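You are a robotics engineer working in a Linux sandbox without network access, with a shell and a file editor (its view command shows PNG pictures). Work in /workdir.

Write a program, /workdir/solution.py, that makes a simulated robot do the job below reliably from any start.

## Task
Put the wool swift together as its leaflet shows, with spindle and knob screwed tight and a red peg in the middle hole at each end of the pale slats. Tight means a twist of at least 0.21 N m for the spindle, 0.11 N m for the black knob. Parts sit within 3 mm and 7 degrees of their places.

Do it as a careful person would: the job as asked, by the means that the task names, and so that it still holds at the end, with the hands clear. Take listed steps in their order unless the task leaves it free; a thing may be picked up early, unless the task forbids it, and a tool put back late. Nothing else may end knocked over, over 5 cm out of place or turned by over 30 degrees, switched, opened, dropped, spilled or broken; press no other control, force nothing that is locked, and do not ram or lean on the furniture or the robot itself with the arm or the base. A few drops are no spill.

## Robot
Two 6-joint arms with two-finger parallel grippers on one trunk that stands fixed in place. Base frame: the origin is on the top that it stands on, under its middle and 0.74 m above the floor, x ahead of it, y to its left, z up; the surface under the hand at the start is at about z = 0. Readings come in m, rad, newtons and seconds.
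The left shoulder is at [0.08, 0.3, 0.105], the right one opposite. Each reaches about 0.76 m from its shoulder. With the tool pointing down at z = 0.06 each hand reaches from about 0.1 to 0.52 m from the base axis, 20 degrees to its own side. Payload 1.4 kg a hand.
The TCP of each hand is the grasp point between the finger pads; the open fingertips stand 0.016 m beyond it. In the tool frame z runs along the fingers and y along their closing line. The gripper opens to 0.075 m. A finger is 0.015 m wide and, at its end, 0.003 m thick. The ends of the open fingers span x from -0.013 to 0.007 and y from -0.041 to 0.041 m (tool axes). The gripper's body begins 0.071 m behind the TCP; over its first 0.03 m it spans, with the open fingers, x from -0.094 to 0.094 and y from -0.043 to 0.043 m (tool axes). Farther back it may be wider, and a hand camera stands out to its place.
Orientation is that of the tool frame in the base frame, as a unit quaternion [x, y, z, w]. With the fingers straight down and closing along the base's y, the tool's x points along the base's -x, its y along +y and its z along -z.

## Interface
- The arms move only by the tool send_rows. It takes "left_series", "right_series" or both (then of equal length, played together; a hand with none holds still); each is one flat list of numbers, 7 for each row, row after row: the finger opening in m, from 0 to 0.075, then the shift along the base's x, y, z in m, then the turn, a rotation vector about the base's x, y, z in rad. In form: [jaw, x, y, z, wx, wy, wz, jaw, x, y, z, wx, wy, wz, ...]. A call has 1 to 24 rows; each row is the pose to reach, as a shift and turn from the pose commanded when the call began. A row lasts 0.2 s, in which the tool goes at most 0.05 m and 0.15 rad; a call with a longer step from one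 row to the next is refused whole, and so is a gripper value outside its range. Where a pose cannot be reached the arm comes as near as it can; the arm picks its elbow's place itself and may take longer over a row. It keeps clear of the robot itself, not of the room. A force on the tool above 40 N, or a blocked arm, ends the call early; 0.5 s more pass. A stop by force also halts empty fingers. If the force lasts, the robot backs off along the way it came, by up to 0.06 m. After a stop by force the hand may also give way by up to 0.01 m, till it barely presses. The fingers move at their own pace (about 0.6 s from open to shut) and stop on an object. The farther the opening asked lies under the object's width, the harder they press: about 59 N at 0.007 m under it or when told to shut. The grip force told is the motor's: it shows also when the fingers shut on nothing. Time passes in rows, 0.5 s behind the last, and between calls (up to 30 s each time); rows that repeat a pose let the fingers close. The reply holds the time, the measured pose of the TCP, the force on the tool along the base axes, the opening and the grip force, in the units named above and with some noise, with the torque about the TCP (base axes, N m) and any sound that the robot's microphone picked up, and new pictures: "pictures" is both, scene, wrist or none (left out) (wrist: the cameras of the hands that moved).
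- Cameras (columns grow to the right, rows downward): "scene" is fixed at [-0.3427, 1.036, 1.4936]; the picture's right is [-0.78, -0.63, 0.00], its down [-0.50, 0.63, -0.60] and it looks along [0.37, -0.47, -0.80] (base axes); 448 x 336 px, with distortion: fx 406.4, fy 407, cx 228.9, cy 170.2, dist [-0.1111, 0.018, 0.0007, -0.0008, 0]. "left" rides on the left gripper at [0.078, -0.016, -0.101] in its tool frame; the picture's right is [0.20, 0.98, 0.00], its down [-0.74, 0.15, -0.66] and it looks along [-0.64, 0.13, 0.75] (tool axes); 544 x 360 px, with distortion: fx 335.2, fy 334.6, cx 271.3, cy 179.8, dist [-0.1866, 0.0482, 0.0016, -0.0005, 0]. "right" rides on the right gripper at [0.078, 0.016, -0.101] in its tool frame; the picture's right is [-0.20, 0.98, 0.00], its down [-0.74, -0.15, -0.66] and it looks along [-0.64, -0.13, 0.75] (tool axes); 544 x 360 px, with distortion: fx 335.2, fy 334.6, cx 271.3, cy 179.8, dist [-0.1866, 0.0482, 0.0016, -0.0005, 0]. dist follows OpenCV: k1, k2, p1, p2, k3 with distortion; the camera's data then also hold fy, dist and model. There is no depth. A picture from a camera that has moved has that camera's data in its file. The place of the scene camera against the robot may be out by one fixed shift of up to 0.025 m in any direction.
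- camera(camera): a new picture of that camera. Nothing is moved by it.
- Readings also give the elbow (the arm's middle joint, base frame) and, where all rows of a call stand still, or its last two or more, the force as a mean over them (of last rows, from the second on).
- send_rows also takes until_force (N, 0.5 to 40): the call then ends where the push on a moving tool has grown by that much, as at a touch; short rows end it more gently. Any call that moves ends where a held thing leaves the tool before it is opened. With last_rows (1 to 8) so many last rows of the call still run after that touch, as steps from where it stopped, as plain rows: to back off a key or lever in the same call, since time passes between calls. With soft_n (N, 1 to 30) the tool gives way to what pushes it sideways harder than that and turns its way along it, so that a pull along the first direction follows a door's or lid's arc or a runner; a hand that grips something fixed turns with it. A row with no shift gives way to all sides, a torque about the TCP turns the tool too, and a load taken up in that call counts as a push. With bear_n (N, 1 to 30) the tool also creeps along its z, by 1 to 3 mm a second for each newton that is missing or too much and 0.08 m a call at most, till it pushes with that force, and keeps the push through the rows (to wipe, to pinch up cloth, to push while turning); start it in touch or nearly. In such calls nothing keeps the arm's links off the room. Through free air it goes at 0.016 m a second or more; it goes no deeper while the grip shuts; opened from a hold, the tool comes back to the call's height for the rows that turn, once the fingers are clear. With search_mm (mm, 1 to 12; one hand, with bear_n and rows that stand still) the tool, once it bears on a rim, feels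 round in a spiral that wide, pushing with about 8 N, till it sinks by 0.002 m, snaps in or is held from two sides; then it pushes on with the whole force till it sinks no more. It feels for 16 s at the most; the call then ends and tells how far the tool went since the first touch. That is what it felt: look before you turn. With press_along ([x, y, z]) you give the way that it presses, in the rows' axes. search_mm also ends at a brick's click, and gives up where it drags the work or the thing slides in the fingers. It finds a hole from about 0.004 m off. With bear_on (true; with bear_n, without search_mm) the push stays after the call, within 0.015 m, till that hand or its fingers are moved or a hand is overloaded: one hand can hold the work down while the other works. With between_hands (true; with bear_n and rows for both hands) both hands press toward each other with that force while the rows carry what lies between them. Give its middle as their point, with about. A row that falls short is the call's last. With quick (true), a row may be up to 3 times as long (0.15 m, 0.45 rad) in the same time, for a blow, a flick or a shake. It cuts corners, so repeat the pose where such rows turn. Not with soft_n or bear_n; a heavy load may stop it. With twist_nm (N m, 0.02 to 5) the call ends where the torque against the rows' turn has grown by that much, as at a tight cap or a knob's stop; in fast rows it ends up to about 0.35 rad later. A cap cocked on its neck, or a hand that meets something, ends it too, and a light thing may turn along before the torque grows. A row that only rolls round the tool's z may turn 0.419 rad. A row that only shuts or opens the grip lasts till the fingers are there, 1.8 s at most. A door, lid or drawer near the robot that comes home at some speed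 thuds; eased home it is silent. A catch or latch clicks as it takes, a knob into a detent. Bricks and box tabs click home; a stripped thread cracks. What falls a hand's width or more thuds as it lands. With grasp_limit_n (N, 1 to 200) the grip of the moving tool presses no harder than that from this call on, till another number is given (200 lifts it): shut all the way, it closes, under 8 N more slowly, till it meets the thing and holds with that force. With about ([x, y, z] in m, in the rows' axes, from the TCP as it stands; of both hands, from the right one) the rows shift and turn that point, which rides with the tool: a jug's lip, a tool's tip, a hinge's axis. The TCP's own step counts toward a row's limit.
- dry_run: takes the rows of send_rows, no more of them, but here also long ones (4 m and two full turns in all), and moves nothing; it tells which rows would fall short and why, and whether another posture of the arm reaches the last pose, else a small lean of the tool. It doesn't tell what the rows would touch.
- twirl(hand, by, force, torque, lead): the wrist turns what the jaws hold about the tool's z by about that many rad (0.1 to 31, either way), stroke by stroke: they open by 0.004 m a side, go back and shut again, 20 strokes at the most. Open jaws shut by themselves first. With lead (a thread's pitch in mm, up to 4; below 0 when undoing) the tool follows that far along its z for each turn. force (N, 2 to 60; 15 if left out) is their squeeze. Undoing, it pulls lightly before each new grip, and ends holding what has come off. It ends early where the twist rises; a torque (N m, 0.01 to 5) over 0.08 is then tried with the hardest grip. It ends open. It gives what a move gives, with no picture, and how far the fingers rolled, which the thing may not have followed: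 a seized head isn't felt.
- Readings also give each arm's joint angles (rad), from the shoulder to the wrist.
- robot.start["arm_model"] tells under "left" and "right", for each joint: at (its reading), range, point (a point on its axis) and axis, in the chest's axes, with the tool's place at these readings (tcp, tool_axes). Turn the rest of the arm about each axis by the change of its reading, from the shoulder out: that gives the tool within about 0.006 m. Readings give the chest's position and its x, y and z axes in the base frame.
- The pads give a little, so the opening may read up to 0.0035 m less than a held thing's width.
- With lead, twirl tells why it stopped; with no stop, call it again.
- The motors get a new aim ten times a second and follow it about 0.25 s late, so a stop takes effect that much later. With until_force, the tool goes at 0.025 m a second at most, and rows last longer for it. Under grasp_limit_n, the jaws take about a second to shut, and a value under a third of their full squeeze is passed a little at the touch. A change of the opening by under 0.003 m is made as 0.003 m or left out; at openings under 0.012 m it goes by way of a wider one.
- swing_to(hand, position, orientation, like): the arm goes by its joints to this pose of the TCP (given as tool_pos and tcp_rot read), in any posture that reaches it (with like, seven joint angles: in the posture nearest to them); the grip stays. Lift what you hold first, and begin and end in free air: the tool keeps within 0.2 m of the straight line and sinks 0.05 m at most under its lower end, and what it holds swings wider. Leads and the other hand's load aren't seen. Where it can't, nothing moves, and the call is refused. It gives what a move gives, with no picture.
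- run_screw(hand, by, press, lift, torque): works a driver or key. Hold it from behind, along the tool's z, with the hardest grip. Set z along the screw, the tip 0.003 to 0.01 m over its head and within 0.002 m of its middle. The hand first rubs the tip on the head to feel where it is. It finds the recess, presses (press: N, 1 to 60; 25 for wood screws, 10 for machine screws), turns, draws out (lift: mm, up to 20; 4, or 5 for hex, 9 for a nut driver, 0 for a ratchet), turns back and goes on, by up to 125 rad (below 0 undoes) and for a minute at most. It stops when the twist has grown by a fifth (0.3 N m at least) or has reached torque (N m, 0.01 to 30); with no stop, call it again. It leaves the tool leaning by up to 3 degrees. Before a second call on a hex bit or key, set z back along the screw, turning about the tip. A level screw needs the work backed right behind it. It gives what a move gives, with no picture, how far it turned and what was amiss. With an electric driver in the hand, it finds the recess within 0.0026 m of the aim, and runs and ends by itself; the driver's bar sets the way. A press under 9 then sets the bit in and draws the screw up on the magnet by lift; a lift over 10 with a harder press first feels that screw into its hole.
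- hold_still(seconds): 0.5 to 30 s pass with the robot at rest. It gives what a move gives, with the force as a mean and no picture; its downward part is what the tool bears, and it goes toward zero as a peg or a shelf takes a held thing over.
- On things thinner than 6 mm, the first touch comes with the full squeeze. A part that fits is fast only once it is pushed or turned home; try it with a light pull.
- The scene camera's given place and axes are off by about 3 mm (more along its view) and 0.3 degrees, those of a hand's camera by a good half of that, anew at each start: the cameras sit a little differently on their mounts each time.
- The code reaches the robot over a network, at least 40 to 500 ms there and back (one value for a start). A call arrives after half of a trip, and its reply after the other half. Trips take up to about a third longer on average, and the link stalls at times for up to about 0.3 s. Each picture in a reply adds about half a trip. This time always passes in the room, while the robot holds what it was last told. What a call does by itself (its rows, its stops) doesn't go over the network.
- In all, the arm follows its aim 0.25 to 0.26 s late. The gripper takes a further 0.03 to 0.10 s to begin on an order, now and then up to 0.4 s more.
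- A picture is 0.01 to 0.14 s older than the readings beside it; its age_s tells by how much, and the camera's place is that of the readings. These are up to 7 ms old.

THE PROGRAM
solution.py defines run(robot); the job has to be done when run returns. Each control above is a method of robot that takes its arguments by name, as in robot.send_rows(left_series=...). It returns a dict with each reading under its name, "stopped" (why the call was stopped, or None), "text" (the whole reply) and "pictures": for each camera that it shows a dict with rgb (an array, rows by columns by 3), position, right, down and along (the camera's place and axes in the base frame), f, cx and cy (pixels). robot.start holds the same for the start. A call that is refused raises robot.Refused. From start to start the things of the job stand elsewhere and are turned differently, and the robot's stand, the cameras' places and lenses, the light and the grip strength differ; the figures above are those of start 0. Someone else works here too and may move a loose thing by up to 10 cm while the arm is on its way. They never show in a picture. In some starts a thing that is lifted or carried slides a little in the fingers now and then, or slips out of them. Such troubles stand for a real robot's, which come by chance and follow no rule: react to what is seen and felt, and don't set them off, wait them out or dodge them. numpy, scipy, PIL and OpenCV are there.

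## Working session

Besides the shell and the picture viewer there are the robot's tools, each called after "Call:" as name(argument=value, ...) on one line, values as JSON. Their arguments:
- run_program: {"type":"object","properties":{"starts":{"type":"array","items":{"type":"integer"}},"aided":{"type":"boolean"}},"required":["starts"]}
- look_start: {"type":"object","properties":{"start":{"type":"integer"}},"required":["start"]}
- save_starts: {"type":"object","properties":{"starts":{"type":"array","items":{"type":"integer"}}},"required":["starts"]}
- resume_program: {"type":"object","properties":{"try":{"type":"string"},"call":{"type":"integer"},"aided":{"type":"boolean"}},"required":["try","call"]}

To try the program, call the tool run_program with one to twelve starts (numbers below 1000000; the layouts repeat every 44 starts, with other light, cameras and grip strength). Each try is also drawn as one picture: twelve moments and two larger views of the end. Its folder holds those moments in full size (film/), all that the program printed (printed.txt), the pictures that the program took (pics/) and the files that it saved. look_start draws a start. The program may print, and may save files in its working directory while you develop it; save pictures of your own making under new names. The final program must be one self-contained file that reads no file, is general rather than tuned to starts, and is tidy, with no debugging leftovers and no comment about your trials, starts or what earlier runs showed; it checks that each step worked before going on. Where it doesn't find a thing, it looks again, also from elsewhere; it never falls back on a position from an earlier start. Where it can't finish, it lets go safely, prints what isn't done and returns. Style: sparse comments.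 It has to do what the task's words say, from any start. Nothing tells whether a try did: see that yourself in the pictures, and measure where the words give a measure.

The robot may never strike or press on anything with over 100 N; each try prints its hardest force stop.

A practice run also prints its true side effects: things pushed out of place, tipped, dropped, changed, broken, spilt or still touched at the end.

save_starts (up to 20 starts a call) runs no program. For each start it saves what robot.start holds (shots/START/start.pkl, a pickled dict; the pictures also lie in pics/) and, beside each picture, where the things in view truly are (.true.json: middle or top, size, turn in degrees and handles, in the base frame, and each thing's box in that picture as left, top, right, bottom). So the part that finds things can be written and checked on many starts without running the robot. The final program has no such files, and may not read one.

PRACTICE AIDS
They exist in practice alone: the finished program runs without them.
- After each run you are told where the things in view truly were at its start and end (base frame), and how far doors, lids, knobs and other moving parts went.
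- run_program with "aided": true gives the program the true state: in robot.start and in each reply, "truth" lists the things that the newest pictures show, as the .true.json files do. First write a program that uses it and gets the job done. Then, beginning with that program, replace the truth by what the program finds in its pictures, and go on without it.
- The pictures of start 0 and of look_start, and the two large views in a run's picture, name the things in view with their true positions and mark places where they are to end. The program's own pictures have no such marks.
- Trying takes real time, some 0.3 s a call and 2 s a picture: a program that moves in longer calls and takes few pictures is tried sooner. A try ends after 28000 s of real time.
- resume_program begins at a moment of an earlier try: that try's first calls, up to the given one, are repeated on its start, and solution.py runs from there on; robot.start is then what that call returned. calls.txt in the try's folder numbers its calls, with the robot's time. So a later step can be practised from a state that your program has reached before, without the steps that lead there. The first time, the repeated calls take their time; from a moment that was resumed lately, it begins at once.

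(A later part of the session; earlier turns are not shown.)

```bash
cd /workdir && cat src/03_shapes.py src/04_vision.py
```

```text
# ---------------------------------------------------------------- shapes (given in mm)

AROUND = np.array([turn(Z * a) @ X for a in np.arange(12) * np.pi / 6])


class Shape:
    """Edges to look for, and a bulk of rounded boxes: middle, half size, corner radius."""

    def __init__(self, colour, boxes):
        self.colour, self.boxes = colour, np.array(boxes, float).reshape(-1, 7) * MM
        # An edge sample: point, tangent, both face normals, sharp, in the part's colour, faceted.
        self.edges, self.flanks = np.zeros((0, 15)), np.zeros((0, 6))
        # The poses that it can rest in, and those from which it tips over into a better one.
        self.rests, self.tips = [np.eye(4)], []
        self.solids, balls = np.zeros((len(self.boxes), 14, 4)), [np.zeros((0, 4))]
        for planes, (middle, half, (r,)) in zip(self.solids, (np.split(b, [3, 6]) for b in self.boxes)):
            planes[:, :3] = np.vstack([AROUND, Z, -Z])
            reach = np.r_[abs(AROUND) @ (half - r) + 0.966 * r, half[2], half[2]]
            planes[:, 3] = -reach - planes[:, :3] @ middle
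            size = half.min()
            if r > size:
                grid = np.vstack([AROUND * (r - size), (0, 0, 0)])
            else:
                grid = np.array(list(itertools.product(*(
                    np.linspace(size - h, h - size, min(1 + int(1.5 * (h - size) / size + 0.9), 15))
                    for h in half))))
            balls.append(np.c_[grid + middle, np.full(len(grid), size)])
        self.balls = np.vstack(balls)

    def add(self, *columns):
        n = len(columns[0])
        rows = np.hstack([np.broadcast_to(c, (n, 3)) for c in columns])
        self.edges = np.vstack([self.edges, rows * np.r_[MM, MM, MM, np.ones(12)]])

    def line(self, a, b, n1, n2, step=3):
        n = max(1, round(norm(b - a) / step))
        self.add(a + np.outer((np.arange(n) + 0.5) / n, b - a), unit(b - a), n1, n2, (1, 1, 0))

    def ring(self, x, y, z, r, n1, n2, flags=(1, 1, 0)):
        a = np.linspace(0, 2 * np.pi, max(16, int(3 * r)), endpoint=False)
        out = np.c_[np.cos(a), np.sin(a), 0 * a]
        self.add(out * r + (x, y, z), np.cross(Z, out), out * n1[0] + Z * n1[1],
                 out * n2[0] + Z * n2[1], flags)

    def hole(self, x, y, z, r, up=1):
        self.ring(x, y, z, r, (0, up), (0, up))

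    def prism(self, section, half_width, step=3):
        """The edges of an outline in x and z, counterclockwise, drawn out along y."""
        corners = np.array([(x, 0, z) for x, z in section], float)
        sides = np.roll(corners, -1, 0) - corners
        normals = unit(np.cross(Y, sides))
        for i, (a, side) in enumerate(zip(corners, sides)):
            for y in (-Y, Y):
                self.line(a + y * half_width, a + side + y * half_width, normals[i], y, step)
            if side @ normals[i - 1] < 0:
                self.line(a - Y * half_width, a + Y * half_width, normals[i - 1], normals[i], step)
        return self

    def rolled(self, degrees):
        """The pose, rolled about x, in which it just touches the table."""
        R = turn(X * degrees * DEG)
        points = self.edges[:, :3] @ R.T
        return pose((0, -points[:, 1].mean(), -points[:, 2].min()), R)

    def middle(self, T):
        return apply(T, self.balls[:, :3].mean(0))

    def placed(self, T):
        return [(inv(T @ pose(box[:3])), box[3:6], box[6]) for box in self.boxes]

    def outline(self, eye):
        """The edge samples that face the eye, and which of them lie on the silhouette."""
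        rows = [self.edges]
        r, z, nr, nz, tinted, faceted = self.flanks.T
        c = (nr * r - nz * (eye[2] - z)) / (nr * np.hypot(*eye[:2]) + 1e-12)
        for way in (-1, 1):
            a = np.arctan2(eye[1], eye[0]) + way * np.arccos(np.clip(c, -1, 1))
            out = np.c_[np.cos(a), np.sin(a), 0 * a]
            normal = out * nr[:, None] + np.outer(nz, Z)
            rows.append(np.c_[out * r[:, None] + np.outer(z, Z), np.outer(nr, Z) - out * nz[:, None],
                              normal, normal, 0 * a, tinted, faceted][abs(c) < 0.95])
        E = np.vstack(rows)
        sight = unit(eye - E[:, :3])
        a, b = (sight * E[:, 6:9]).sum(1), (sight * E[:, 9:12]).sum(1)
        rim = (a * b < 0) | (np.arange(len(E)) >= len(self.edges))
        keep = np.where(E[:, 12] > 0, np.maximum(a, b) > 0.08, rim)
        return E[keep], rim[keep]


def clearance(points, boxes, radii=0.0, limit=9.0):
    """The distance from balls to the nearest box, up to a limit; a box is its inverse pose, half size and radius."""
    P = np.ascontiguousarray(points.reshape(-1, 3).T, np.float32)
    radii = np.broadcast_to(radii, points.shape[:-1]).astype(np.float32).ravel()
    nearest, low, high = np.full(len(radii), limit, np.float32), P - radii - limit, P + radii + limit
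    for Ti, half, r in boxes:
        middle, size = -Ti[:3, 3] @ Ti[:3, :3], half @ abs(Ti[:3, :3])
        i = np.flatnonzero(((low < np.float32(middle + size)[:, None]) & (high > np.float32(middle - size)[:, None])).all(0))
        if len(i):
            x, y, z = abs(Ti[:3, :3] @ P[:, i] + Ti[:3, 3:]) - (half - (r, r, 0))[:, None]
            d = np.sqrt(np.maximum(x, 0) ** 2 + np.maximum(y, 0) ** 2) + np.minimum(np.maximum(x, y), 0) - r
            d = np.sqrt(np.maximum(d, 0) ** 2 + np.maximum(z, 0) ** 2) + np.minimum(np.maximum(d, z), 0)
            nearest[i] = np.minimum(nearest[i], d - radii[i])
    return nearest.reshape(points.shape[:-1])


def slat(colour, length, notch_up, bore, holes=()):
    h, n = length / 2, 17.6
    low = 0 if notch_up else 9
    shape = Shape(colour, [(s * (h + n) / 2, 0, 9, (h - n) / 2, 17, 9, 0) for s in (-1, 1)]
                  + [(0, 0, low + 4.5, n, 17, 4.5, 0)])
    section = [(-h, 0), (h, 0), (h, 18), (n, 18), (n, 9), (-n, 9), (-n, 18), (-h, 18)]
    shape.prism(section if notch_up else [(x, 18 - z) for x, z in section[::-1]], 17)
    shape.hole(0, 0, low + 9, bore / 2)
    shape.hole(0, 0, low, bore / 2, -1)
    for x in holes:
        for side, up in itertools.product((-1, 1), (-1, 1)):
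            shape.hole(side * x, 0, 9 + 9 * up, 5.5, up)
    shape.rests += [shape.rolled(90), shape.rolled(180)]
    shape.tips = [shape.rolled(35), shape.rolled(111)]
    return shape


def turned(colour, profile, barrels, steel=0, faceted=99):
    """A round part from its profile (radius, height) and barrels (radius, bottom, top)."""
    shape = Shape(colour, [(0, 0, (a + b) / 2, r, r, (b - a) / 2, r) for r, a, b in barrels])
    points = np.array(profile, float)
    steps = np.diff(points, axis=0)
    normals = unit(steps[:, ::-1] * (1, -1))
    for i in range(1, len(steps)):
        r, z = points[i]
        flags = (r > steel, r > faceted)
        if steps[i] @ normals[i - 1] < 0:
            shape.ring(0, 0, z, r, normals[i - 1], normals[i], (normals[i] @ normals[i - 1] < 0.5, *flags))
        n = round(steps[i, 1] / 2)
        rows = [(*(points[i] + steps[i] * (k + 0.5) / n) * MM, *normals[i], *flags) for k in range(n)]
        shape.flanks = np.vstack([shape.flanks] + rows)
    return shape


def fingers(gap):
    """The edges of the fingers that their own camera sees."""
    shape = Shape("black", [])
    for s in (-1, 1):
        pad, tip, neck, root, knee, heel = (np.array(
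            [(6.23, 1.7, 15.63), (6.23, 2.8, 15.63), (6.23, 7.6, -11.67), (6.23, 21.47, -45),
             (-23, 1.06, -1), (-42.54, 1.06, -30)]) + Y * gap / MM / 2) * (1, s, 1)
        shape.line(pad, (pad + tip) / 2, X, Z, 0.2)
        shape.line(tip + 0.06 * (neck - tip), neck, X, Y * s, 1.5)
        shape.line(neck, root, X, Y * s, 1.5)
        shape.line(knee, heel, -Y * s, -X, 1.5)
    return shape


def hand_solids(gap):
    """What the gripper hides from its own camera."""
    tip = [(7, 0, 17), (-5, 0, 17), (7, 3.7, 17)]
    neck = [(7, 8.4, -11), (-31, 0, -11), (7, 0, -11), (-31, 5, -11)]
    root = [(7, 24.5, -50), (7, 25, -70), (7, 0, -70), (-65, 0, -62), (-65, 15, -62), (-65, 0, -70)]
    lumps = [(np.array(lump) * MM + Y * gap / 2) * (1, s, 1)
             for s in (-1, 1) for lump in (tip + neck, neck + root)]
    lumps.append(np.array(list(itertools.product((-90, 8), (-65, 65), (-61, -90)))) * MM)
    return np.array([np.resize(np.unique(ConvexHull(lump).equations.round(6), axis=0), (14, 4))
                     for lump in lumps])


BASE = slat("dark", 280, True, 8.3)
CROSS = slat("dark", 280, False, 10)
LOWER = slat("pale", 340, True, 11, (90, 122, 154))
UPPER = slat("pale", 340, False, 11, (90, 122, 154))
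SPINDLE = turned("dark", [(0, 0), (2.8, 0), (4, 1.2), (4, 15), (15.3, 15), (16.3, 16), (16.3, 40), (15.3, 41),
                          (5, 41), (5, 77), (4, 78), (4, 86.8), (2.8, 88), (0, 88)],
                 [(4, 0, 15), (16.3, 15, 41), (5, 41, 78), (4, 78, 88)], steel=6, faceted=15)
DISC = turned("white", [(0, 0), (20, 0), (20, 9), (0, 9)], [(20, 0, 9)])
DISC.hole(0, 0, 9, 5.5)
DISC.hole(0, 0, 0, 5.5, -1)
KNOB = turned("black", [(0, 0), (11, 0), (11, 10), (15.7, 10), (15.7, 26.5), (14.2, 28), (0, 28)],
              [(11, 0, 10), (15.7, 10, 26.5)], faceted=14)
PEG = turned("red", [(0, 0), (4, 0), (5, 1), (5, 16), (8, 16), (8, 96), (11, 101), (11, 106), (7, 110), (0, 110)],
             [(5, 0, 16), (8, 16, 110), (11, 101, 106)])
BLOCK = Shape("pale", [(0, 0, 13, 80, 52, 13, 0)]).prism([(-80, 0), (80, 0), (80, 26), (-80, 26)], 52)
BLOCK_PEGS = [flat(x * MM, y * MM, 0, 10 * MM) for x in (1.5, 58.5) for y in (-30, 30)]
BLOCK_SPINDLE = flat(-56 * MM, 0, 0, 11 * MM)
LEAFLET = Shape("white", [(70, 0, 148.5, 70, 210, 148.5, 0)])
for ends, outward in (([(0, -210, 0), (0, 210, 0)], -Z), ([(0, -210, 297), (0, 210, 297)], Z),
                      ([(0, -210, 0), (0, -210, 297)], -Y), ([(0, 210, 0), (0, 210, 297)], Y)):
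    LEAFLET.line(*np.array(ends, float), -X, unit(X + 0.2 * outward), 8)


def lying(height, middle, slope=0.0):
    return pose(Z * height * MM, turn(Y * (np.pi / 2 - slope))) @ pose(-Z * middle * MM)


LEAFLET.rests = [pose(R=turn(Y * 26.8 * DEG))]
SPINDLE.rests = [lying(16, 28)]
PEG.rests = [lying(9.6, 62, 0.035)]
KNOB.rests += [KNOB.rolled(90), KNOB.rolled(180)]
DISC.rests, DISC.tips = [np.eye(4), DISC.rolled(90)], [DISC.rolled(40)]

UPPER_ARM = Shape(None, [(0, 0, -110, 40, 45, 150, 30)])
FOREARM = Shape(None, [(-125, 0, -5, 165, 42, 45, 0)])
HAND = Shape(None, [(-44, 0, -150, 45, 45, 70, 45), (-44, 0, -75, 54, 62, 32, 0), (-25, 0, -14, 33, 52, 30, 0)])
HAND_CAMERA = Shape(None, [(45, 0, -110, 55, 35, 20, 0)])
STAND = Shape(None, [(0, 0, 40, 60, 60, 40, 60), (-15, 0, 400, 45, 45, 400, 45)]
              + [box for y in (-300, 300) for box in ((60, y, 6, 37, 101, 6, 0), (62, y, 70, 50, 50, 70, 50))])
# ---------------------------------------------------------------- pictures

# Warmth, greenness and lightness against the table's: where each begins, holds and ends.
COLOURS = {
    "table": [(-0.3, -0.15, 0.14, 0.26), (-0.07, -0.04, 0.04, 0.07), (-1.0, -0.75, 8, 9)],
    "pale": [(0.35, 0.55, 1.2, 1.5), (-0.05, -0.01, 0.12, 0.2), (-9, -8, 8, 9)],
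    "dark": [(0.25, 0.42, 1.1, 1.3), (-0.2, -0.14, -0.04, -0.01), (-9, -8, 0, 0.3)],
    "red": [(0.5, 0.7, 8, 9), (-9, -8, -0.19, -0.12), (-9, -8, 8, 9)],
    "white": [(0.1, 0.19, 0.48, 0.6), (-0.12, -0.07, 0.05, 0.1), (-0.45, -0.1, 8, 9)],
    "black": [(-0.3, -0.1, 0.35, 0.5), (-0.12, -0.07, 0.05, 0.1), (-9, -8, -0.7, -0.4)],
}


def ramp(x, zero, one):
    return np.clip((x - zero) / (one - zero), 0, 1)


def hidden(solids, P, slack=0.0):
    """Which points lie behind one of the convex solids, all in camera axes."""
    if not len(solids) or not len(P):
        return np.zeros(len(P), bool)
    rate = (solids[..., :3] @ P.T).astype(np.float32)
    t = -solids[..., 3:].astype(np.float32) / np.where(abs(rate) < 1e-9, 1e-9, rate)
    enter, leave = np.where(rate < 0, t, 0).max(1), np.where(rate < 0, 1, t).min(1)
    return ((np.minimum(leave, 1) - np.maximum(enter, 0)) * norm(P, axis=1) > slack).any(0)


def lookup(image, u, mode=cv2.INTER_LINEAR):
    u = u.astype(np.float32)
    return cv2.remap(image, u[..., 0], u[..., 1], mode, borderMode=cv2.BORDER_REPLICATE)


class View:
    """A picture with its lens, its edges by direction, and its colours as judged against the table."""

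    def __init__(self, picture):
        self.rgb = picture["rgb"]
        self.f = np.array([picture["f"], picture.get("fy", picture["f"])])
        self.c = np.array([picture["cx"], picture["cy"]])
        self.k = np.array(picture.get("dist", np.zeros(5)), float)
        self.size = np.array(self.rgb.shape[1::-1])
        axes = np.array([picture["right"], picture["down"], picture["along"]]).T
        self.given = pose(picture["position"], Rotation.from_matrix(axes).as_matrix())

    def pixels(self, P):
        z = np.maximum(P[..., 2], 1e-4)
        x, y, k = P[..., 0] / z, P[..., 1] / z, self.k
        r = np.minimum(x * x + y * y, 3)
        g = 1 + r * (k[0] + r * (k[1] + r * k[4]))
        return np.stack([x * g + 2 * k[2] * x * y + k[3] * (r + 2 * x * x),
                         y * g + k[2] * (r + 2 * y * y) + 2 * k[3] * x * y], -1) * self.f + self.c

    def rays(self, u):
        K = np.array([(self.f[0], 0, self.c[0]), (0, self.f[1], self.c[1]), (0, 0, 1)])
        flat_rays = cv2.undistortPoints(np.array(u, float).reshape(-1, 1, 2), K, self.k)[:, 0]
        return np.c_[flat_rays, np.ones(len(flat_rays))]

    def shows(self, P, margin=3):
        u = self.pixels(P)
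        return (P[..., 2] > 0.03) & ((u > margin) & (u < self.size - 1 - margin)).all(-1)

    def develop(self, camera, solids, usual=None):
        """Works out edges and colours; the table is the bluest on its plane, or what is like its usual tone."""
        L = np.log(cv2.GaussianBlur(self.rgb, (0, 0), 0.8).astype(np.float32) + 8)
        L = L @ np.array([(1, -0.5, 1 / 3), (0, 1, 1 / 3), (-1, -0.5, 1 / 3)], np.float32)
        u = np.mgrid[0:self.size[0]:4, 0:self.size[1]:4].T
        self.open = 1 - hidden(self.hand, self.rays(u)).reshape(u.shape[:2]).astype(np.float32)
        self.open = cv2.erode(self.open, np.ones((3, 3)))
        u = u[1::3, 1::3].reshape(-1, 2)
        rays = self.rays(u)
        P = rays * (camera[2, 3] / np.maximum(-rays @ camera[2, :3], 1e-3))[:, None]
        spot = apply(camera, P)
        clear = (abs(spot[:, 0] - 0.28) < 0.33) & (abs(spot[:, 1]) < 0.65) & ~hidden(solids, P)
        tones = L[u[:, 1], u[:, 0]][clear if clear.sum() > 30 else slice(None)]
        tones = tones[tones[:, 2] >= np.percentile(tones[:, 2], 15)]
        if usual is None:
            tones = tones[tones[:, 0] <= np.percentile(tones[:, 0], 60)]
        else:
            tones = np.vstack([tones[(abs(tones - usual) < (0.08, 0.04, 0.6)).all(1)]] + [usual] * 25)
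        self.table = np.median(tones, 0)
        self.tones = L - self.table
        self.image = self.rgb.astype(np.float32) * (140 / np.exp(self.table[2]))
        self.colours = {}
        smooth = cv2.GaussianBlur(self.image, (0, 0), 1.2)
        gx, gy = cv2.Sobel(smooth, -1, 1, 0) / 8, cv2.Sobel(smooth, -1, 0, 1) / 8
        xx, xy, yy = (cv2.transform(g, np.ones((1, 3))) for g in (gx * gx, gx * gy, gy * gy))
        maps = []
        for a in np.arange(8) * np.pi / 8:
            along = np.maximum(xx * np.cos(a) ** 2 + xy * np.sin(2 * a) + yy * np.sin(a) ** 2, 0)
            excess = np.sqrt(along) - np.sqrt(np.maximum(xx + yy - along, 0))
            maps.append(cv2.GaussianBlur(ramp(excess, 1, 9).astype(np.float32), (0, 0), 1.3))
        self.directed = (np.array(maps) * 255).astype(np.uint8)

    def colour(self, name):
        if name not in self.colours:
            self.colours[name] = np.prod([ramp(tone, *limits[:2]) * ramp(tone, *limits[:1:-1]) for tone, limits
                                          in zip(cv2.split(self.tones), COLOURS[name])], 0)
        return self.colours[name]

    def nearest_edges(self, u, n, reach):
        """Offset and strength of the clearest edge across each point, along its normal n."""
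        s = np.arange(-reach - 1, reach + 1.1, 0.5)
        along = u[:, None] + n[:, None] * s[:, None]
        profile = sum(lookup(self.image, along + n[:, None, ::-1] * (o, -o), cv2.INTER_CUBIC)
                      for o in (-1, 0, 1)) / 3
        g, s = norm(profile[:, 2:] - profile[:, :-2], axis=2), s[2:-2]
        peak = g[:, 1:-1] * ((g[:, 1:-1] >= g[:, :-2]) & (g[:, 1:-1] > g[:, 2:]))
        k = np.argmax(np.minimum(peak, 40 + 0.1 * peak) * np.exp(-0.7 * (s / reach) ** 2), 1)
        i = np.arange(len(u))
        a, b, c = g[i, k], g[i, k + 1], g[i, k + 2]
        return s[k] + np.clip(0.25 * (a - c) / np.minimum(a - 2 * b + c, -1e-6), -0.5, 0.5), peak[i, k]


class Sighting:
    """How a shape at the pose T, in camera axes, should look in a view."""

    def __init__(self, view, shape, T, solids):
        self.view, self.shape, self.solids = view, shape, solids
        self.place(T)

    def place(self, T):
        E, rim = self.shape.outline(inv(T)[:3, 3])
        keep = np.flatnonzero(self.view.shows(apply(T, E[:, :3])))
        P = apply(T, E[keep, :3])
        keep = keep[~hidden(self.shape.solids @ inv(T), P, 0.001) & ~hidden(self.solids, P, 0.0005)]
        self.share, self.count = len(keep) / max(len(E), 1), len(keep)
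        self.E, self.rim = E[keep], rim[keep]
        self.project(T)

    def project(self, T):
        self.T, E = T, self.E
        P = apply(T, E[:, :3])
        self.u = self.view.pixels(P)
        J = np.stack([(self.view.pixels(P + T[:3, i] * 1e-6) - self.u) * 1e6 for i in range(3)], -1)
        self.J = np.concatenate([J, np.cross(E[:, None, :3], J)], -1)
        n = unit(np.einsum("nij,nj->ni", J, E[:, 3:6]))[:, ::-1] * (1, -1)
        outward = np.einsum("ni,nij,nj->n", n, J, E[:, 6:9] + E[:, 9:12])
        self.n = np.where(outward[:, None] < 0, -n, n)

    def search(self, cov, rng):
        """Tries many poses within the covariance and returns the most promising offsets."""
        pick = np.linspace(0, self.count - 1, min(self.count, 120)).astype(int)
        u, n, J, rim = self.u[pick], self.n[pick], self.J[pick], (self.rim * self.E[:, 13])[pick]
        direction = np.round(np.arctan2(n[:, 1], n[:, 0]) / np.pi * 8).astype(int) % 8
        root, tint = np.linalg.cholesky(cov), self.view.colour(self.shape.colour)
        J = J @ root
        scale = np.sqrt((J ** 2).sum((1, 2)).mean())
        if scale < 1.5:
            return [np.zeros(6)]
        gentle = np.linalg.cholesky(np.linalg.inv(np.eye(6) + np.einsum("nij,nik->jk", J, J) / len(J) / 4))
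        z = rng.normal(0, 1.2, (int(np.clip(8 * scale ** 2, 200, 3000)), 6))
        for width in (2, 1.2, 0.7, 0):
            at = u + np.einsum("nij,kj->kni", J, z, optimize=True)
            x, y = np.clip(np.round(at), 0, self.view.size - 1).astype(int).transpose(2, 0, 1)
            contrast = lookup(tint, at - 2 * n) - 0.6 * lookup(tint, at + 3 * n)
            score = self.view.directed[direction, y, x].mean(1) / 255 - 0.006 * (z ** 2).sum(1)
            z = z[np.argsort(-score - 0.4 * contrast @ rim / (rim.sum() + 5))[:30]]
            if width:
                z = np.vstack([z, np.repeat(z, 12, 0) + rng.normal(0, width, (360, 6)) @ gentle.T])
        return [root @ z[0], np.zeros(6)]

    def fit(self, cov, offset):
        """Draws the shape onto the edges near it; blur and facets may swell its outline."""
        T0, stiffness = self.T, np.diag(np.r_[np.zeros(6), 1 / 0.25 ** 2, 1 / 0.0003 ** 2])
        stiffness[:6, :6] = np.linalg.inv(cov)
        T, swell, self.support = T0 @ twist(offset), np.zeros(2), 0
        for reach in (4, 3, 2, 2):
            self.project(T) if reach != 3 else self.place(T)
            if self.count < 12:
                return self
            d, strength = self.view.nearest_edges(self.u, self.n, reach)
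            A = np.einsum("ni,nij->nj", self.n, self.J)
            A = np.c_[A, self.rim, (A[:, :2] * unit(self.E[:, :2])).sum(1) * self.E[:, 14]]
            x, gone = np.r_[np.zeros(6), swell], np.r_[untwist(inv(T0) @ T), 0, 0]
            for cut in (1.5, 1, 0.7, 0.5, 0.5):
                near = np.clip(1 - ((d - A @ x) / (cut * reach)) ** 2, 0, 1) ** 2
                w = ramp(strength, 4, 25) * near
                H = A.T @ (A * w[:, None])
                x = np.linalg.solve(H + stiffness, A.T @ (w * d) - stiffness @ gone)
            T, swell = T @ twist(x[:6]), x[6:]
        self.information = H[:6, :6] - H[:6, 6:] @ np.linalg.solve((H + stiffness)[6:, 6:], H[6:, :6])
        self.hits, self.errors = ramp(strength, 3, 9) * (abs(d - A @ x) < 0.9), d - A @ x
        self.project(T)
        gone = untwist(inv(T0) @ T)
        self.surprise = gone @ stiffness[:6, :6] @ gone
        rim = self.rim * self.E[:, 13]
        inside = lookup(self.view.colour(self.shape.colour), (self.u - 2 * self.n)[None])[0]
        self.tint = (inside @ rim + 1) / (rim.sum() + 1)
        self.support = np.average(self.hits, weights=1 + self.rim)
        return self


def grade(fit):
    return fit.support + 0.3 * fit.tint - 0.003 * fit.surprise


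def match(view, shape, T, cov, solids, rng, start=None):
    """The best fit of a shape within the covariance of the pose T, or None if it is out of sight."""
    sighting = Sighting(view, shape, T, solids)
    if sighting.count < 16:
        return None
    offsets = sighting.search(cov, rng) if start is None else [start]
    fits = [copy.copy(sighting).fit(cov, offset) for offset in offsets]
    fits = [fit for fit in fits if fit.support]
    return max(fits, key=grade, default=None)
```

```bash
cd /workdir && cat src/05_world.py
```

```text
# ---------------------------------------------------------------- what is where

class Filter:
    """One Kalman filter over the errors of both arms, their cameras and every part."""

    def __init__(self):
        self.P, self.nodes = np.zeros((0, 0)), []

    def enter(self, node, cov):
        node.filter, node.at = self, slice(len(self.P), len(self.P) + len(cov))
        self.P = block_diag(self.P, cov)
        self.nodes.append(node)

    def relative(self, node, to):
        """The pose of a node in the axes of another or of the base, and how it depends on the errors."""
        if to is None:
            return node.T, node.gain()
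        T = inv(to.T) @ node.T
        return T, node.gain() - adjoint(inv(T)) @ to.gain()

    def covariance(self, node, to):
        G = self.relative(node, to)[1]
        return G @ self.P @ G.T + 1e-12 * np.eye(6)

    def update(self, node, to, found, information):
        """Takes in a fit that has already weighed the prior against its information."""
        G = self.relative(node, to)[1]
        PG, S = self.P @ G.T, self.covariance(node, to)
        for _ in range(2):
            step = PG @ np.linalg.solve(S, untwist(inv(self.relative(node, to)[0]) @ found))
            for other in self.nodes:
                other.shift(step[other.at])
        S = S + np.diag(spread(0.06, 0.04) ** 2)
        self.P = self.P - PG @ np.linalg.solve(np.eye(6) + information @ S, information) @ PG.T
        self.P = (self.P + self.P.T) / 2

    def expect(self, node, to, T, sd):
        """Takes in that a node has the pose T, as far as the deviations sd say."""
        now, information = self.relative(node, to)[0], np.diag(1 / np.square(sd))
        weight = information + np.linalg.inv(self.covariance(node, to))
        self.update(node, to, now @ twist(np.linalg.solve(weight, information @ untwist(inv(now) @ T))),
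                    information)

    def mix(self, rows, G, noise=0.0):
        """Replaces some errors by a mix of the others, plus fresh noise."""
        F = np.eye(len(self.P))
        F[rows] = G
        self.P = F @ self.P @ F.T
        self.P[rows, rows] += noise


class Body:
    """A rigid thing that rests on the table, rides on another thing or is held in a hand."""

    def __init__(self, filter, name, shape=None):
        self.name, self.shape = name, shape
        self.parent, self.local = None, np.eye(4)
        self.known, self.missed, self.seat = False, False, None
        filter.enter(self, np.zeros((6, 6)))

    @property
    def T(self):
        return self.local if self.parent is None else self.parent.T @ self.local

    def gain(self):
        G = np.zeros((6, len(self.filter.P)))
        G[:, self.at] = np.eye(6)
        return G if self.parent is None else G + adjoint(inv(self.local)) @ self.parent.gain()

    def shift(self, step):
        self.local = self.local @ twist(step)

    def attach(self, parent):
        self.local, G = self.filter.relative(self, parent)
        self.parent = parent
        self.filter.mix(self.at, G)

    def noise(self, sd, axes):
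        """A covariance along the axes of a frame, as one along this body's own."""
        A = adjoint(pose(R=self.T[:3, :3].T @ axes[:3, :3]))
        return A @ np.diag(np.square(sd)) @ A.T

    def loosen(self, sd, axes=np.eye(4)):
        self.filter.P[self.at, self.at] += self.noise(sd, axes)

    def reset(self, parent, local, sd):
        self.parent, self.local, self.known, self.missed = parent, local, True, False
        self.filter.mix(self.at, 0, self.noise(sd, np.eye(4) if parent is None else parent.T))

    def root(self):
        return self.parent.root() if isinstance(self.parent, Body) else self


class Arm:
    """An arm whose true posture differs from its readings by errors that the cameras reveal."""

    # The errors: the foot's pose, then for each joint an offset, a scale, give under the
    # hand's weight, backlash, and a wobble that is new after each move.
    WOBBLE = np.array([3.0, 1.4, 0.8, 1.6, 2.2, 5.0]) * MM
    SPREAD = np.r_[1.5, 1.5, 2, 9, 9, 9, 7, 7, 7, 40, 40, 40, np.full(6, 5), 0, 1.5, 1.5, 10, 15, 10,
                   1.5, 0.5, 1.5, 1.5, 2.5, 3, WOBBLE / MM] * MM

    def __init__(self, filter, name, start):
        self.name, self.side = name, SIDES[name]
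        self.errors, self.play = np.zeros(len(self.SPREAD)), np.zeros(6)
        self.errors[[2, 24]] = 0.002, -0.002
        self.q = self.home = self.angles(start)
        # At the start the fingertips are nearly where they are read, whatever the angles' errors.
        tip, tied = forward(self.side, self.q)[:3, 3], np.eye(len(self.SPREAD))
        tied[:3, 3:6] = np.cross(tip - foot(self.side), np.eye(3)).T
        tied[:3, 6:12] = -jacobian(self.side, self.q, tip)[:3]
        filter.enter(self, tied * self.SPREAD ** 2 @ tied.T)
        self.camera, self.table_tone = Body(filter, name + " camera"), None
        self.load, self.hold = None, None

    def angles(self, reply):
        q = np.array(reply[self.name + "_joint angles"])[[0, 1, 3, 4, 5, 6]]
        q = (q - np.pi / 2 * np.array([0, 0, 1, 1, 1, 0])) * (-self.side, 1, 1, 1, self.side, self.side)
        tip = forward(self.side, q)[:3, 3]
        J = jacobian(self.side, q, tip)[:3]
        return q + J.T @ np.linalg.solve(J @ J.T + 0.01 * np.eye(3), reply[self.name + "_tool_pos"] - tip)

    def read(self, reply):
        q = self.angles(reply)
        self.play = np.clip(self.play + (q - self.q) / 0.004, -1, 1)
        kept, rows = np.exp(-abs(q - self.q) / 0.05), slice(self.at.stop - 6, self.at.stop)
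        self.errors[-6:] *= kept
        self.filter.mix(rows, np.eye(len(self.filter.P))[rows] * kept[:, None],
                        np.diag(self.WOBBLE ** 2 * (1 - kept ** 2)))
        self.q, self.gap = q, reply[self.name + "_finger_gap"]
        self.force, self.torque = reply[self.name + "_wrist_force"], reply[self.name + "_wrist_torque"]
        self.shift(0)

    def terms(self, q):
        weight = -12 * jacobian(self.side, q, apply(forward(self.side, q), (-0.04, 0, -0.13)))[2]
        return np.array([np.ones(6), q - self.home, weight, self.play, np.ones(6)])

    def bend(self, q):
        return (self.terms(q) * self.errors[6:].reshape(-1, 6)).sum(0)

    def shift(self, step):
        self.errors = self.errors + step
        self.stand = pose(foot(self.side)) @ twist(self.errors[:6]) @ pose(-foot(self.side))
        self.posture = self.q + self.bend(self.q)
        self.T, self.sensitivity = self.stand @ forward(self.side, self.posture), None

    def solve(self, T):
        return inverse(self.side, inv(self.stand) @ T)

    def leeway(self, q):
        return leeway(q - self.posture + self.q)

    def limbs(self):
        F = self.stand @ frames(self.side, self.posture)
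        return [(UPPER_ARM, F[2]), (FOREARM, F[3]), (HAND, F[6])]

    def solids(self):
        """What the arm hides from the other arm's camera."""
        (_, elbow), (_, wrist), _ = self.limbs()
        return np.vstack([UPPER_ARM.solids @ inv(elbow), FOREARM.solids @ inv(wrist),
                          np.vstack([HAND.solids[:2], hand_solids(self.gap)]) @ inv(self.T)])

    def gain(self):
        if self.sensitivity is None:
            T = forward(self.side, self.posture)
            J = adjoint(pose(R=T[:3, :3].T)) @ jacobian(self.side, self.posture, T[:3, 3])
            self.sensitivity = np.hstack([adjoint(inv(T) @ pose(foot(self.side)))]
                                         + [J * term for term in self.terms(self.q)])
        G = np.zeros((6, len(self.filter.P)))
        G[:, self.at] = self.sensitivity
        return G


FREE = 10.0
PUSH = np.array([0.005, 0.005, 0.0003, 0.003, 0.003, 0.04])
SLIDE = np.array([0.003, 0.0005, 0.003, 0.02, 0.08, 0.02])
ON_TABLE = np.array([0.02, 0.02, 0.0001, 0.001, 0.001, 0.1])


class World(Filter):
    """The arms and the things on the table, kept up to date from the hand cameras."""

    def __init__(self, start):
        super().__init__()
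        self.rng = np.random.default_rng(0)
        self.arms = [Arm(self, name, start) for name in SIDES]
        self.base, self.cross = Body(self, "base slat", BASE), Body(self, "cross slat", CROSS)
        self.lower, self.upper = Body(self, "lower pale slat", LOWER), Body(self, "upper pale slat", UPPER)
        self.spindle, self.knob = Body(self, "spindle", SPINDLE), Body(self, "knob", KNOB)
        self.discs = [Body(self, "disc", DISC) for _ in range(2)]
        self.pegs = [Body(self, "peg", PEG) for _ in range(4)]
        self.block, self.leaflet = Body(self, "block", BLOCK), Body(self, "leaflet", LEAFLET)
        self.heights, self.clutter = None, None
        self.trace = []
        self.read(start)
        for arm in self.arms:
            mount = inv(forward(arm.side, arm.q)) @ View(start["pictures"][arm.name]).given
            arm.camera.reset(arm, mount, np.zeros(6))
            arm.camera.loosen(np.r_[1.1 * MM, 1.1 * MM, 2.2 * MM, np.ones(3) * 0.2 * DEG], arm.camera.T)

    def read(self, reply):
        self.reply = reply
        for arm in self.arms:
            arm.read(reply)

    def other(self, arm):
        return self.arms[arm is self.arms[0]]

    def bodies(self):
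        return [node for node in self.nodes
                if isinstance(node, Body) and node.shape and node.known and node.root().known]

    def boxes(self, but=()):
        return [box for body in self.bodies() if body not in but for box in body.shape.placed(body.T)]

    def tidy(self, body=None):
        """Takes a body that has turned up out of the clutter, and works out the distances to the rest."""
        if self.heights is not None:
            if body:
                self.heights[clearance(TABLE[::2, ::2], body.shape.placed(body.T)) < 0.025] = 0
            full = self.heights[..., None] >= np.arange(CELL / 2, 0.28, 2 * CELL)
            self.clutter = ndimage.distance_transform_edt(~full, 2 * CELL) - CELL

    def hiders(self, view, but=None):
        """The solids that may hide something in a view, in its camera's axes."""
        return np.vstack([view.hand] + [body.shape.solids @ inv(body.T) @ view.T
                                        for body in self.bodies() if body is not but])

    def develop(self, arm, picture):
        view = View(picture)
        view.arm, view.reply = arm, self.reply
        self.situate(view)
        view.develop(view.T, self.hiders(view), arm.table_tone)
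        return view

    def situate(self, view):
        """Gives a view the present estimate of its camera's pose."""
        camera = view.arm.camera
        view.T, view.doubt = camera.T, self.covariance(camera, None)
        view.hand = np.vstack([hand_solids(view.arm.gap) @ camera.local, self.other(view.arm).solids() @ view.T])

    def gauge(self, view):
        """Places the camera on the hand by the outline of its empty fingers."""
        arm, camera = view.arm, view.arm.camera
        fit = match(view, fingers(arm.gap), inv(camera.local), self.covariance(arm, camera),
                    view.hand[:0], self.rng)
        if fit and fit.support > 0.7:
            self.update(arm, camera, fit.T, fit.information)
            self.situate(view)
        return fit

    def jostle(self):
        """Allows for the swift having been pushed, and for its parts having shifted in their play."""
        self.base.loosen(PUSH / 3)
        for body in self.bodies():
            if body.seat:
                local = body.seat.local
                spin = heading(body.local) - heading(local) if body is self.lower else 0
                body.reset(body.parent, local @ flat(0, 0, spin), body.seat.play)

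    def fit(self, view, body, offset=None):
        """Fits a body within its doubt; an edge in front of its own colour need not show."""
        fit = match(view, body.shape, inv(view.T) @ body.T, self.covariance(body, view.arm.camera),
                    self.hiders(view, body), self.rng, offset)
        alike = [other.shape.solids @ inv(other.T) @ view.T for other in self.bodies()
                 if other is not body and other.shape.colour == body.shape.colour]
        if fit and alike:
            backed = hidden(np.vstack(alike), 1.3 * apply(fit.T, fit.E[:, :3]))
            fit.support = np.average(fit.hits, weights=(1 + fit.rim) * np.maximum(fit.hits, 1 - 0.7 * backed))
        return fit

    def spot(self, view, body):
        """Fits a body where it is believed to be, or nearby if it has been pushed or has slid in the fingers."""
        def loosen(share):
            self.P, link = firm.copy(), body
            while link is not root:
                link.loosen(link.seat.play * share if link.seat else spread(0.5, 1) * share)
                link = link.parent
            root.loosen(*((SLIDE * share, root.parent.T) if root.parent else (PUSH * share,)))

        fit, root, firm = self.fit(view, body), body.root(), self.P
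        if fit and fit.count > 40 and (fit.support < 0.8 or fit.surprise > 30) and body is not self.leaflet:
            loosen(1)
            again = self.fit(view, body)
            if again and again.support > 0.75 and again.tint > 0.5 and grade(again) > grade(fit) + 0.1:
                loosen(min(np.sqrt(again.surprise), 1))
                again = self.fit(view, body, untwist(inv(body.T) @ view.T @ again.T))
                if again:
                    again.moved = True
                    return again
            self.P = firm
        return fit

    def observe(self, view, but=()):
        """Fits all known things that the view should show, the plainest first; returns the good fits."""
        camera, waiting, seen = view.arm.camera, [], {}
        view.fits = {}
        self.situate(view)
        for body in self.bodies():
            T = inv(view.T) @ body.T
            if body not in but and view.shows(apply(T, body.shape.balls[:, :3]), -20).any():
                waiting.append((Sighting(view, body.shape, T, view.hand).count, body))
        view.missed = []
        for _, body in sorted(waiting, key=lambda entry: -entry[0]):
            fit = view.fits[body] = self.spot(view, body)
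            if fit and fit.support > 0.55 and (fit.tint > 0.4 or fit.support > 0.8) and fit.surprise < 50:
                self.update(body, camera, fit.T, fit.information)
                view.T, seen[body], body.missed = camera.T, fit, False
            elif fit and fit.count > 40 and fit.share > 0.2 and fit.support < 0.5:
                view.missed.append(body)
                body.missed = True
        self.situate(view)
        return seen
```

```bash
cd /workdir && cat src/06_find.py
```

```text
# ---------------------------------------------------------------- finding things anew

CELL = 0.004
TABLE = np.stack(np.meshgrid(np.arange(-0.06, 0.76, CELL), np.arange(-0.72, 0.84, CELL), [0], indexing="ij"), -1)[:, :, 0]


def stencil(points, yaw):
    """Weights that answer to a patch of this outline, seen from above, and to its surroundings."""
    corners = (points @ turn(Z * yaw).T)[:, 1::-1] / CELL
    half = np.ceil(abs(corners).max(0)).astype(int) + 4
    patch = np.zeros(2 * half[::-1] + 1, np.uint8)
    cv2.fillConvexPoly(patch, cv2.convexHull(np.round((corners + half) * 8).astype(np.int32)), 1, shift=3)
    away = cv2.distanceTransform(1 - patch, cv2.DIST_L2, 3)
    border = (away > 1.2) & (away < 4)
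    return (patch / patch.sum() - border / border.sum()).astype(np.float32)


def guesses(world, shape, rest, views):
    """Places on the table where the colours suggest this shape, the likeliest first."""
    points = apply(rest, shape.edges[shape.edges[:, 13] > 0, :3])
    points = points[points[:, 2] < 0.05]
    size = np.ptp(points, axis=0)[:2]
    yaws = np.arange(0, np.pi, 0.02 / size.max()) if size.max() > 0.05 else [0]
    stencils = [(yaw, stencil(points, yaw)) for yaw in (np.arange(-2, 3) * 0.04 if shape is LEAFLET else yaws)]
    found = []
    for view in views:
        P = apply(inv(view.T), TABLE + Z * points[:, 2].mean() * (shape is not LEAFLET))
        seen = view.shows(P) & (lookup(view.open, view.pixels(P) / 4) > 0.9)
        if not seen.any():
            continue
        crop = tuple(slice(i.min(), i.max() + 1) for i in np.nonzero(seen))
        image = ((lookup(view.colour(shape.colour), view.pixels(P[crop])) - 0.4) * seen[crop]).astype(np.float32)
        scores = np.array([cv2.filter2D(image, -1, weights, borderType=cv2.BORDER_CONSTANT) for _, weights in stencils])
        best = scores.max(0)
        i, j = np.nonzero((best == cv2.dilate(best, np.ones((9, 9)))) & (best > 0.28))
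        free = ~hidden(world.hiders(view)[len(view.hand):], P[crop][i, j])
        found += [(best[a, b], view, flat(*TABLE[crop][a, b, :2], stencils[scores[:, a, b].argmax()][0]))
                  for a, b in zip(i[free], j[free])]
    return [guess[1:] for guess in sorted(found, key=lambda guess: -guess[0])]


def merit(fit):
    """How much a fit speaks for or against a thing being there."""
    if fit is None:
        return 0
    score = np.sqrt(fit.count) * (fit.support - 0.65 - 0.5 * max(0.8 - fit.tint, 0))
    return score if score > 0 else max(score, -3) * ramp(fit.share, 0.15, 0.6)


def vet(world, shape, options, views, first=None):
    """Fits the likeliest of some poses in one view and hears the others on it: its merit and pose."""
    def fit(view, T, sd):
        A, relative = adjoint(pose(R=T[:3, :3].T)), inv(view.T) @ T
        B = adjoint(inv(relative))
        cov = A @ np.diag(np.square(sd)) @ A.T + B @ view.doubt @ B.T * (0.2 if view is first else 2)
        return match(view, shape, relative, cov, world.hiders(view), world.rng)

    T, score = options[0], 0
    if first:
        best = max((fit(first, T, (0.006, 0.006, 0.001, 0.01, 0.01, 0.12)) for T in options), key=merit)
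        if merit(best) <= 0:
            return 0, None
        T, score = first.T @ best.T, merit(best)
        nearest = min(options, key=lambda option: norm(option - T))
        spot = first.T[:3, 3] + (T - first.T)[:3, 3] * (nearest - first.T)[2, 3] / (T - first.T)[2, 3]
        T = pose(spot, between(T[:3, :3] @ nearest[2, :3], Z) @ T[:3, :3])
    return score + sum(merit(fit(view, T, spread(1.5, 1.5))) for view in views if view is not first), T


def find(world, bodies, views, near=None, reach=9.0):
    """Looks on the table for those of the bodies, all of one outline, whose place is not known."""
    missing = [body for body in bodies if not body.known]
    if not missing:
        return
    shapes, tried, verdicts = list(dict.fromkeys(body.shape for body in missing)), [], []
    for rest in shapes[0].rests:
        turns = {SPINDLE: 12, PEG: 2}.get(shapes[0], 1)
        for view, T in guesses(world, shapes[0], rest, views):
            close = [good for spot, good in tried if norm(spot - T[:3, 3]) < 0.03]
            if any(close) or len(close) > 1 or len(tried) > 30 or near is not None and norm(T[:2, 3] - near) > reach:
                continue
            options = [T @ flat(0, 0, 2 * np.pi * k / turns) @ rest for k in range(turns)]
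            results = [(*vet(world, shape, options, views, view), shape) for shape in shapes]
            verdicts += [result for result in results if result[0] > 0.8]
            tried.append((T[:3, 3], max(result[0] for result in results) > 0.8))
        tried.clear()
    world.verdicts = verdicts
    if near is not None:
        verdicts = [(score - 8 * norm(T[:2, 3] - near), T, shape) for score, T, shape in verdicts]
    for _, T, shape in sorted(verdicts, key=lambda verdict: -verdict[0]):
        body = next((body for body in missing if body.shape is shape and not body.known), None)
        if body and clearance(apply(T, shape.balls[:, :3]), world.boxes()).mean() > 0.008:
            body.reset(None, T, ON_TABLE + (body is world.spindle) * spread(5, 4))
            world.tidy(body)


def find_fitted(world, body, places, views):
    """Looks for a body in the likeliest of some places, each given as a parent and a pose on it."""
    places = [(parent, local) for parent, local in places if parent.known
              and all(norm((other.T - parent.T @ local)[:3, 3]) > 0.003 for other in world.bodies()
                      if other.shape is body.shape)]
    scores = [vet(world, body.shape, [parent.T @ local], views)[0] for parent, local in places]
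    if max(scores, default=0) > 0.8:
        body.reset(*places[np.argmax(scores)], spread(0.6, 2))


def refind(world, body, views):
    """Looks close by for a thing that is gone from its place on the table."""
    last, body.known = body.T, False
    find(world, [body], views, last[:2, 3], 0.16)
    found, body.known = body.known, True
    if not len(body.shape.flanks):
        body.local = min(spins(body.shape, body.T), key=lambda T: norm(T - last))
    return found


def respin(world, body, view):
    """Looks for a slat, with all that rides on it, swung round its middle."""
    start, firm, results = body.local, world.P.copy(), []
    body.loosen(np.r_[np.zeros(5), 0.12] + PUSH * (body.parent is None))
    for yaw in np.arange(-6, 7) * 0.25:
        body.local = start @ flat(0, 0, yaw)
        score = merit(world.fit(view, body))
        if score > 0.8:
            score += sum(merit(world.fit(view, rider)) for rider in world.bodies() if rider.parent is body)
            results.append((score - abs(yaw), body.local))
    body.local = max(results, key=lambda result: result[0], default=(0, start))[1]
    if not results:
        world.P = firm
    return bool(results)


def survey_clutter(world, views):
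    """How high other things stand on the table: the space that no view sees the table through."""
    floor = TABLE[::2, ::2]
    heights = np.zeros(floor.shape[:2])
    i, j = np.indices(heights.shape).reshape(2, -1)
    for z in np.arange(CELL, 0.2, 2 * CELL):
        foreign = np.zeros(len(i))
        for view in views:
            if len(i):
                P = apply(inv(view.T), floor[i, j] + Z * z)
                u = view.pixels(P)[None]
                seen = view.shows(P) & (lookup(view.open, u / 4)[0] > 0.9)
                keep = ~seen | (lookup(view.colour("table"), u)[0] < 0.5)
                i, j, foreign, seen, P = i[keep], j[keep], foreign[keep], seen[keep], P[keep]
                foreign[seen] += ~hidden(world.hiders(view) - (0, 0, 0, 0.008), P[seen] * 2)
        i, j = i[foreign > 0], j[foreign > 0]
        heights[i, j] = z
    return heights


def find_pegs(world, views):
    """Finds which way round the block lies, and the pegs and spindle that stand in it."""
    ways = [world.block.T @ flat(0, 0, yaw) for yaw in (0, np.pi)]
    world.block.local = max(ways, key=lambda T: sum(vet(world, PEG, [T @ hole], views)[0] for hole in BLOCK_PEGS[2:]))
    for peg, hole in zip(world.pegs, BLOCK_PEGS):
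        peg.reset(world.block, hole, spread(0.4, 1))
```

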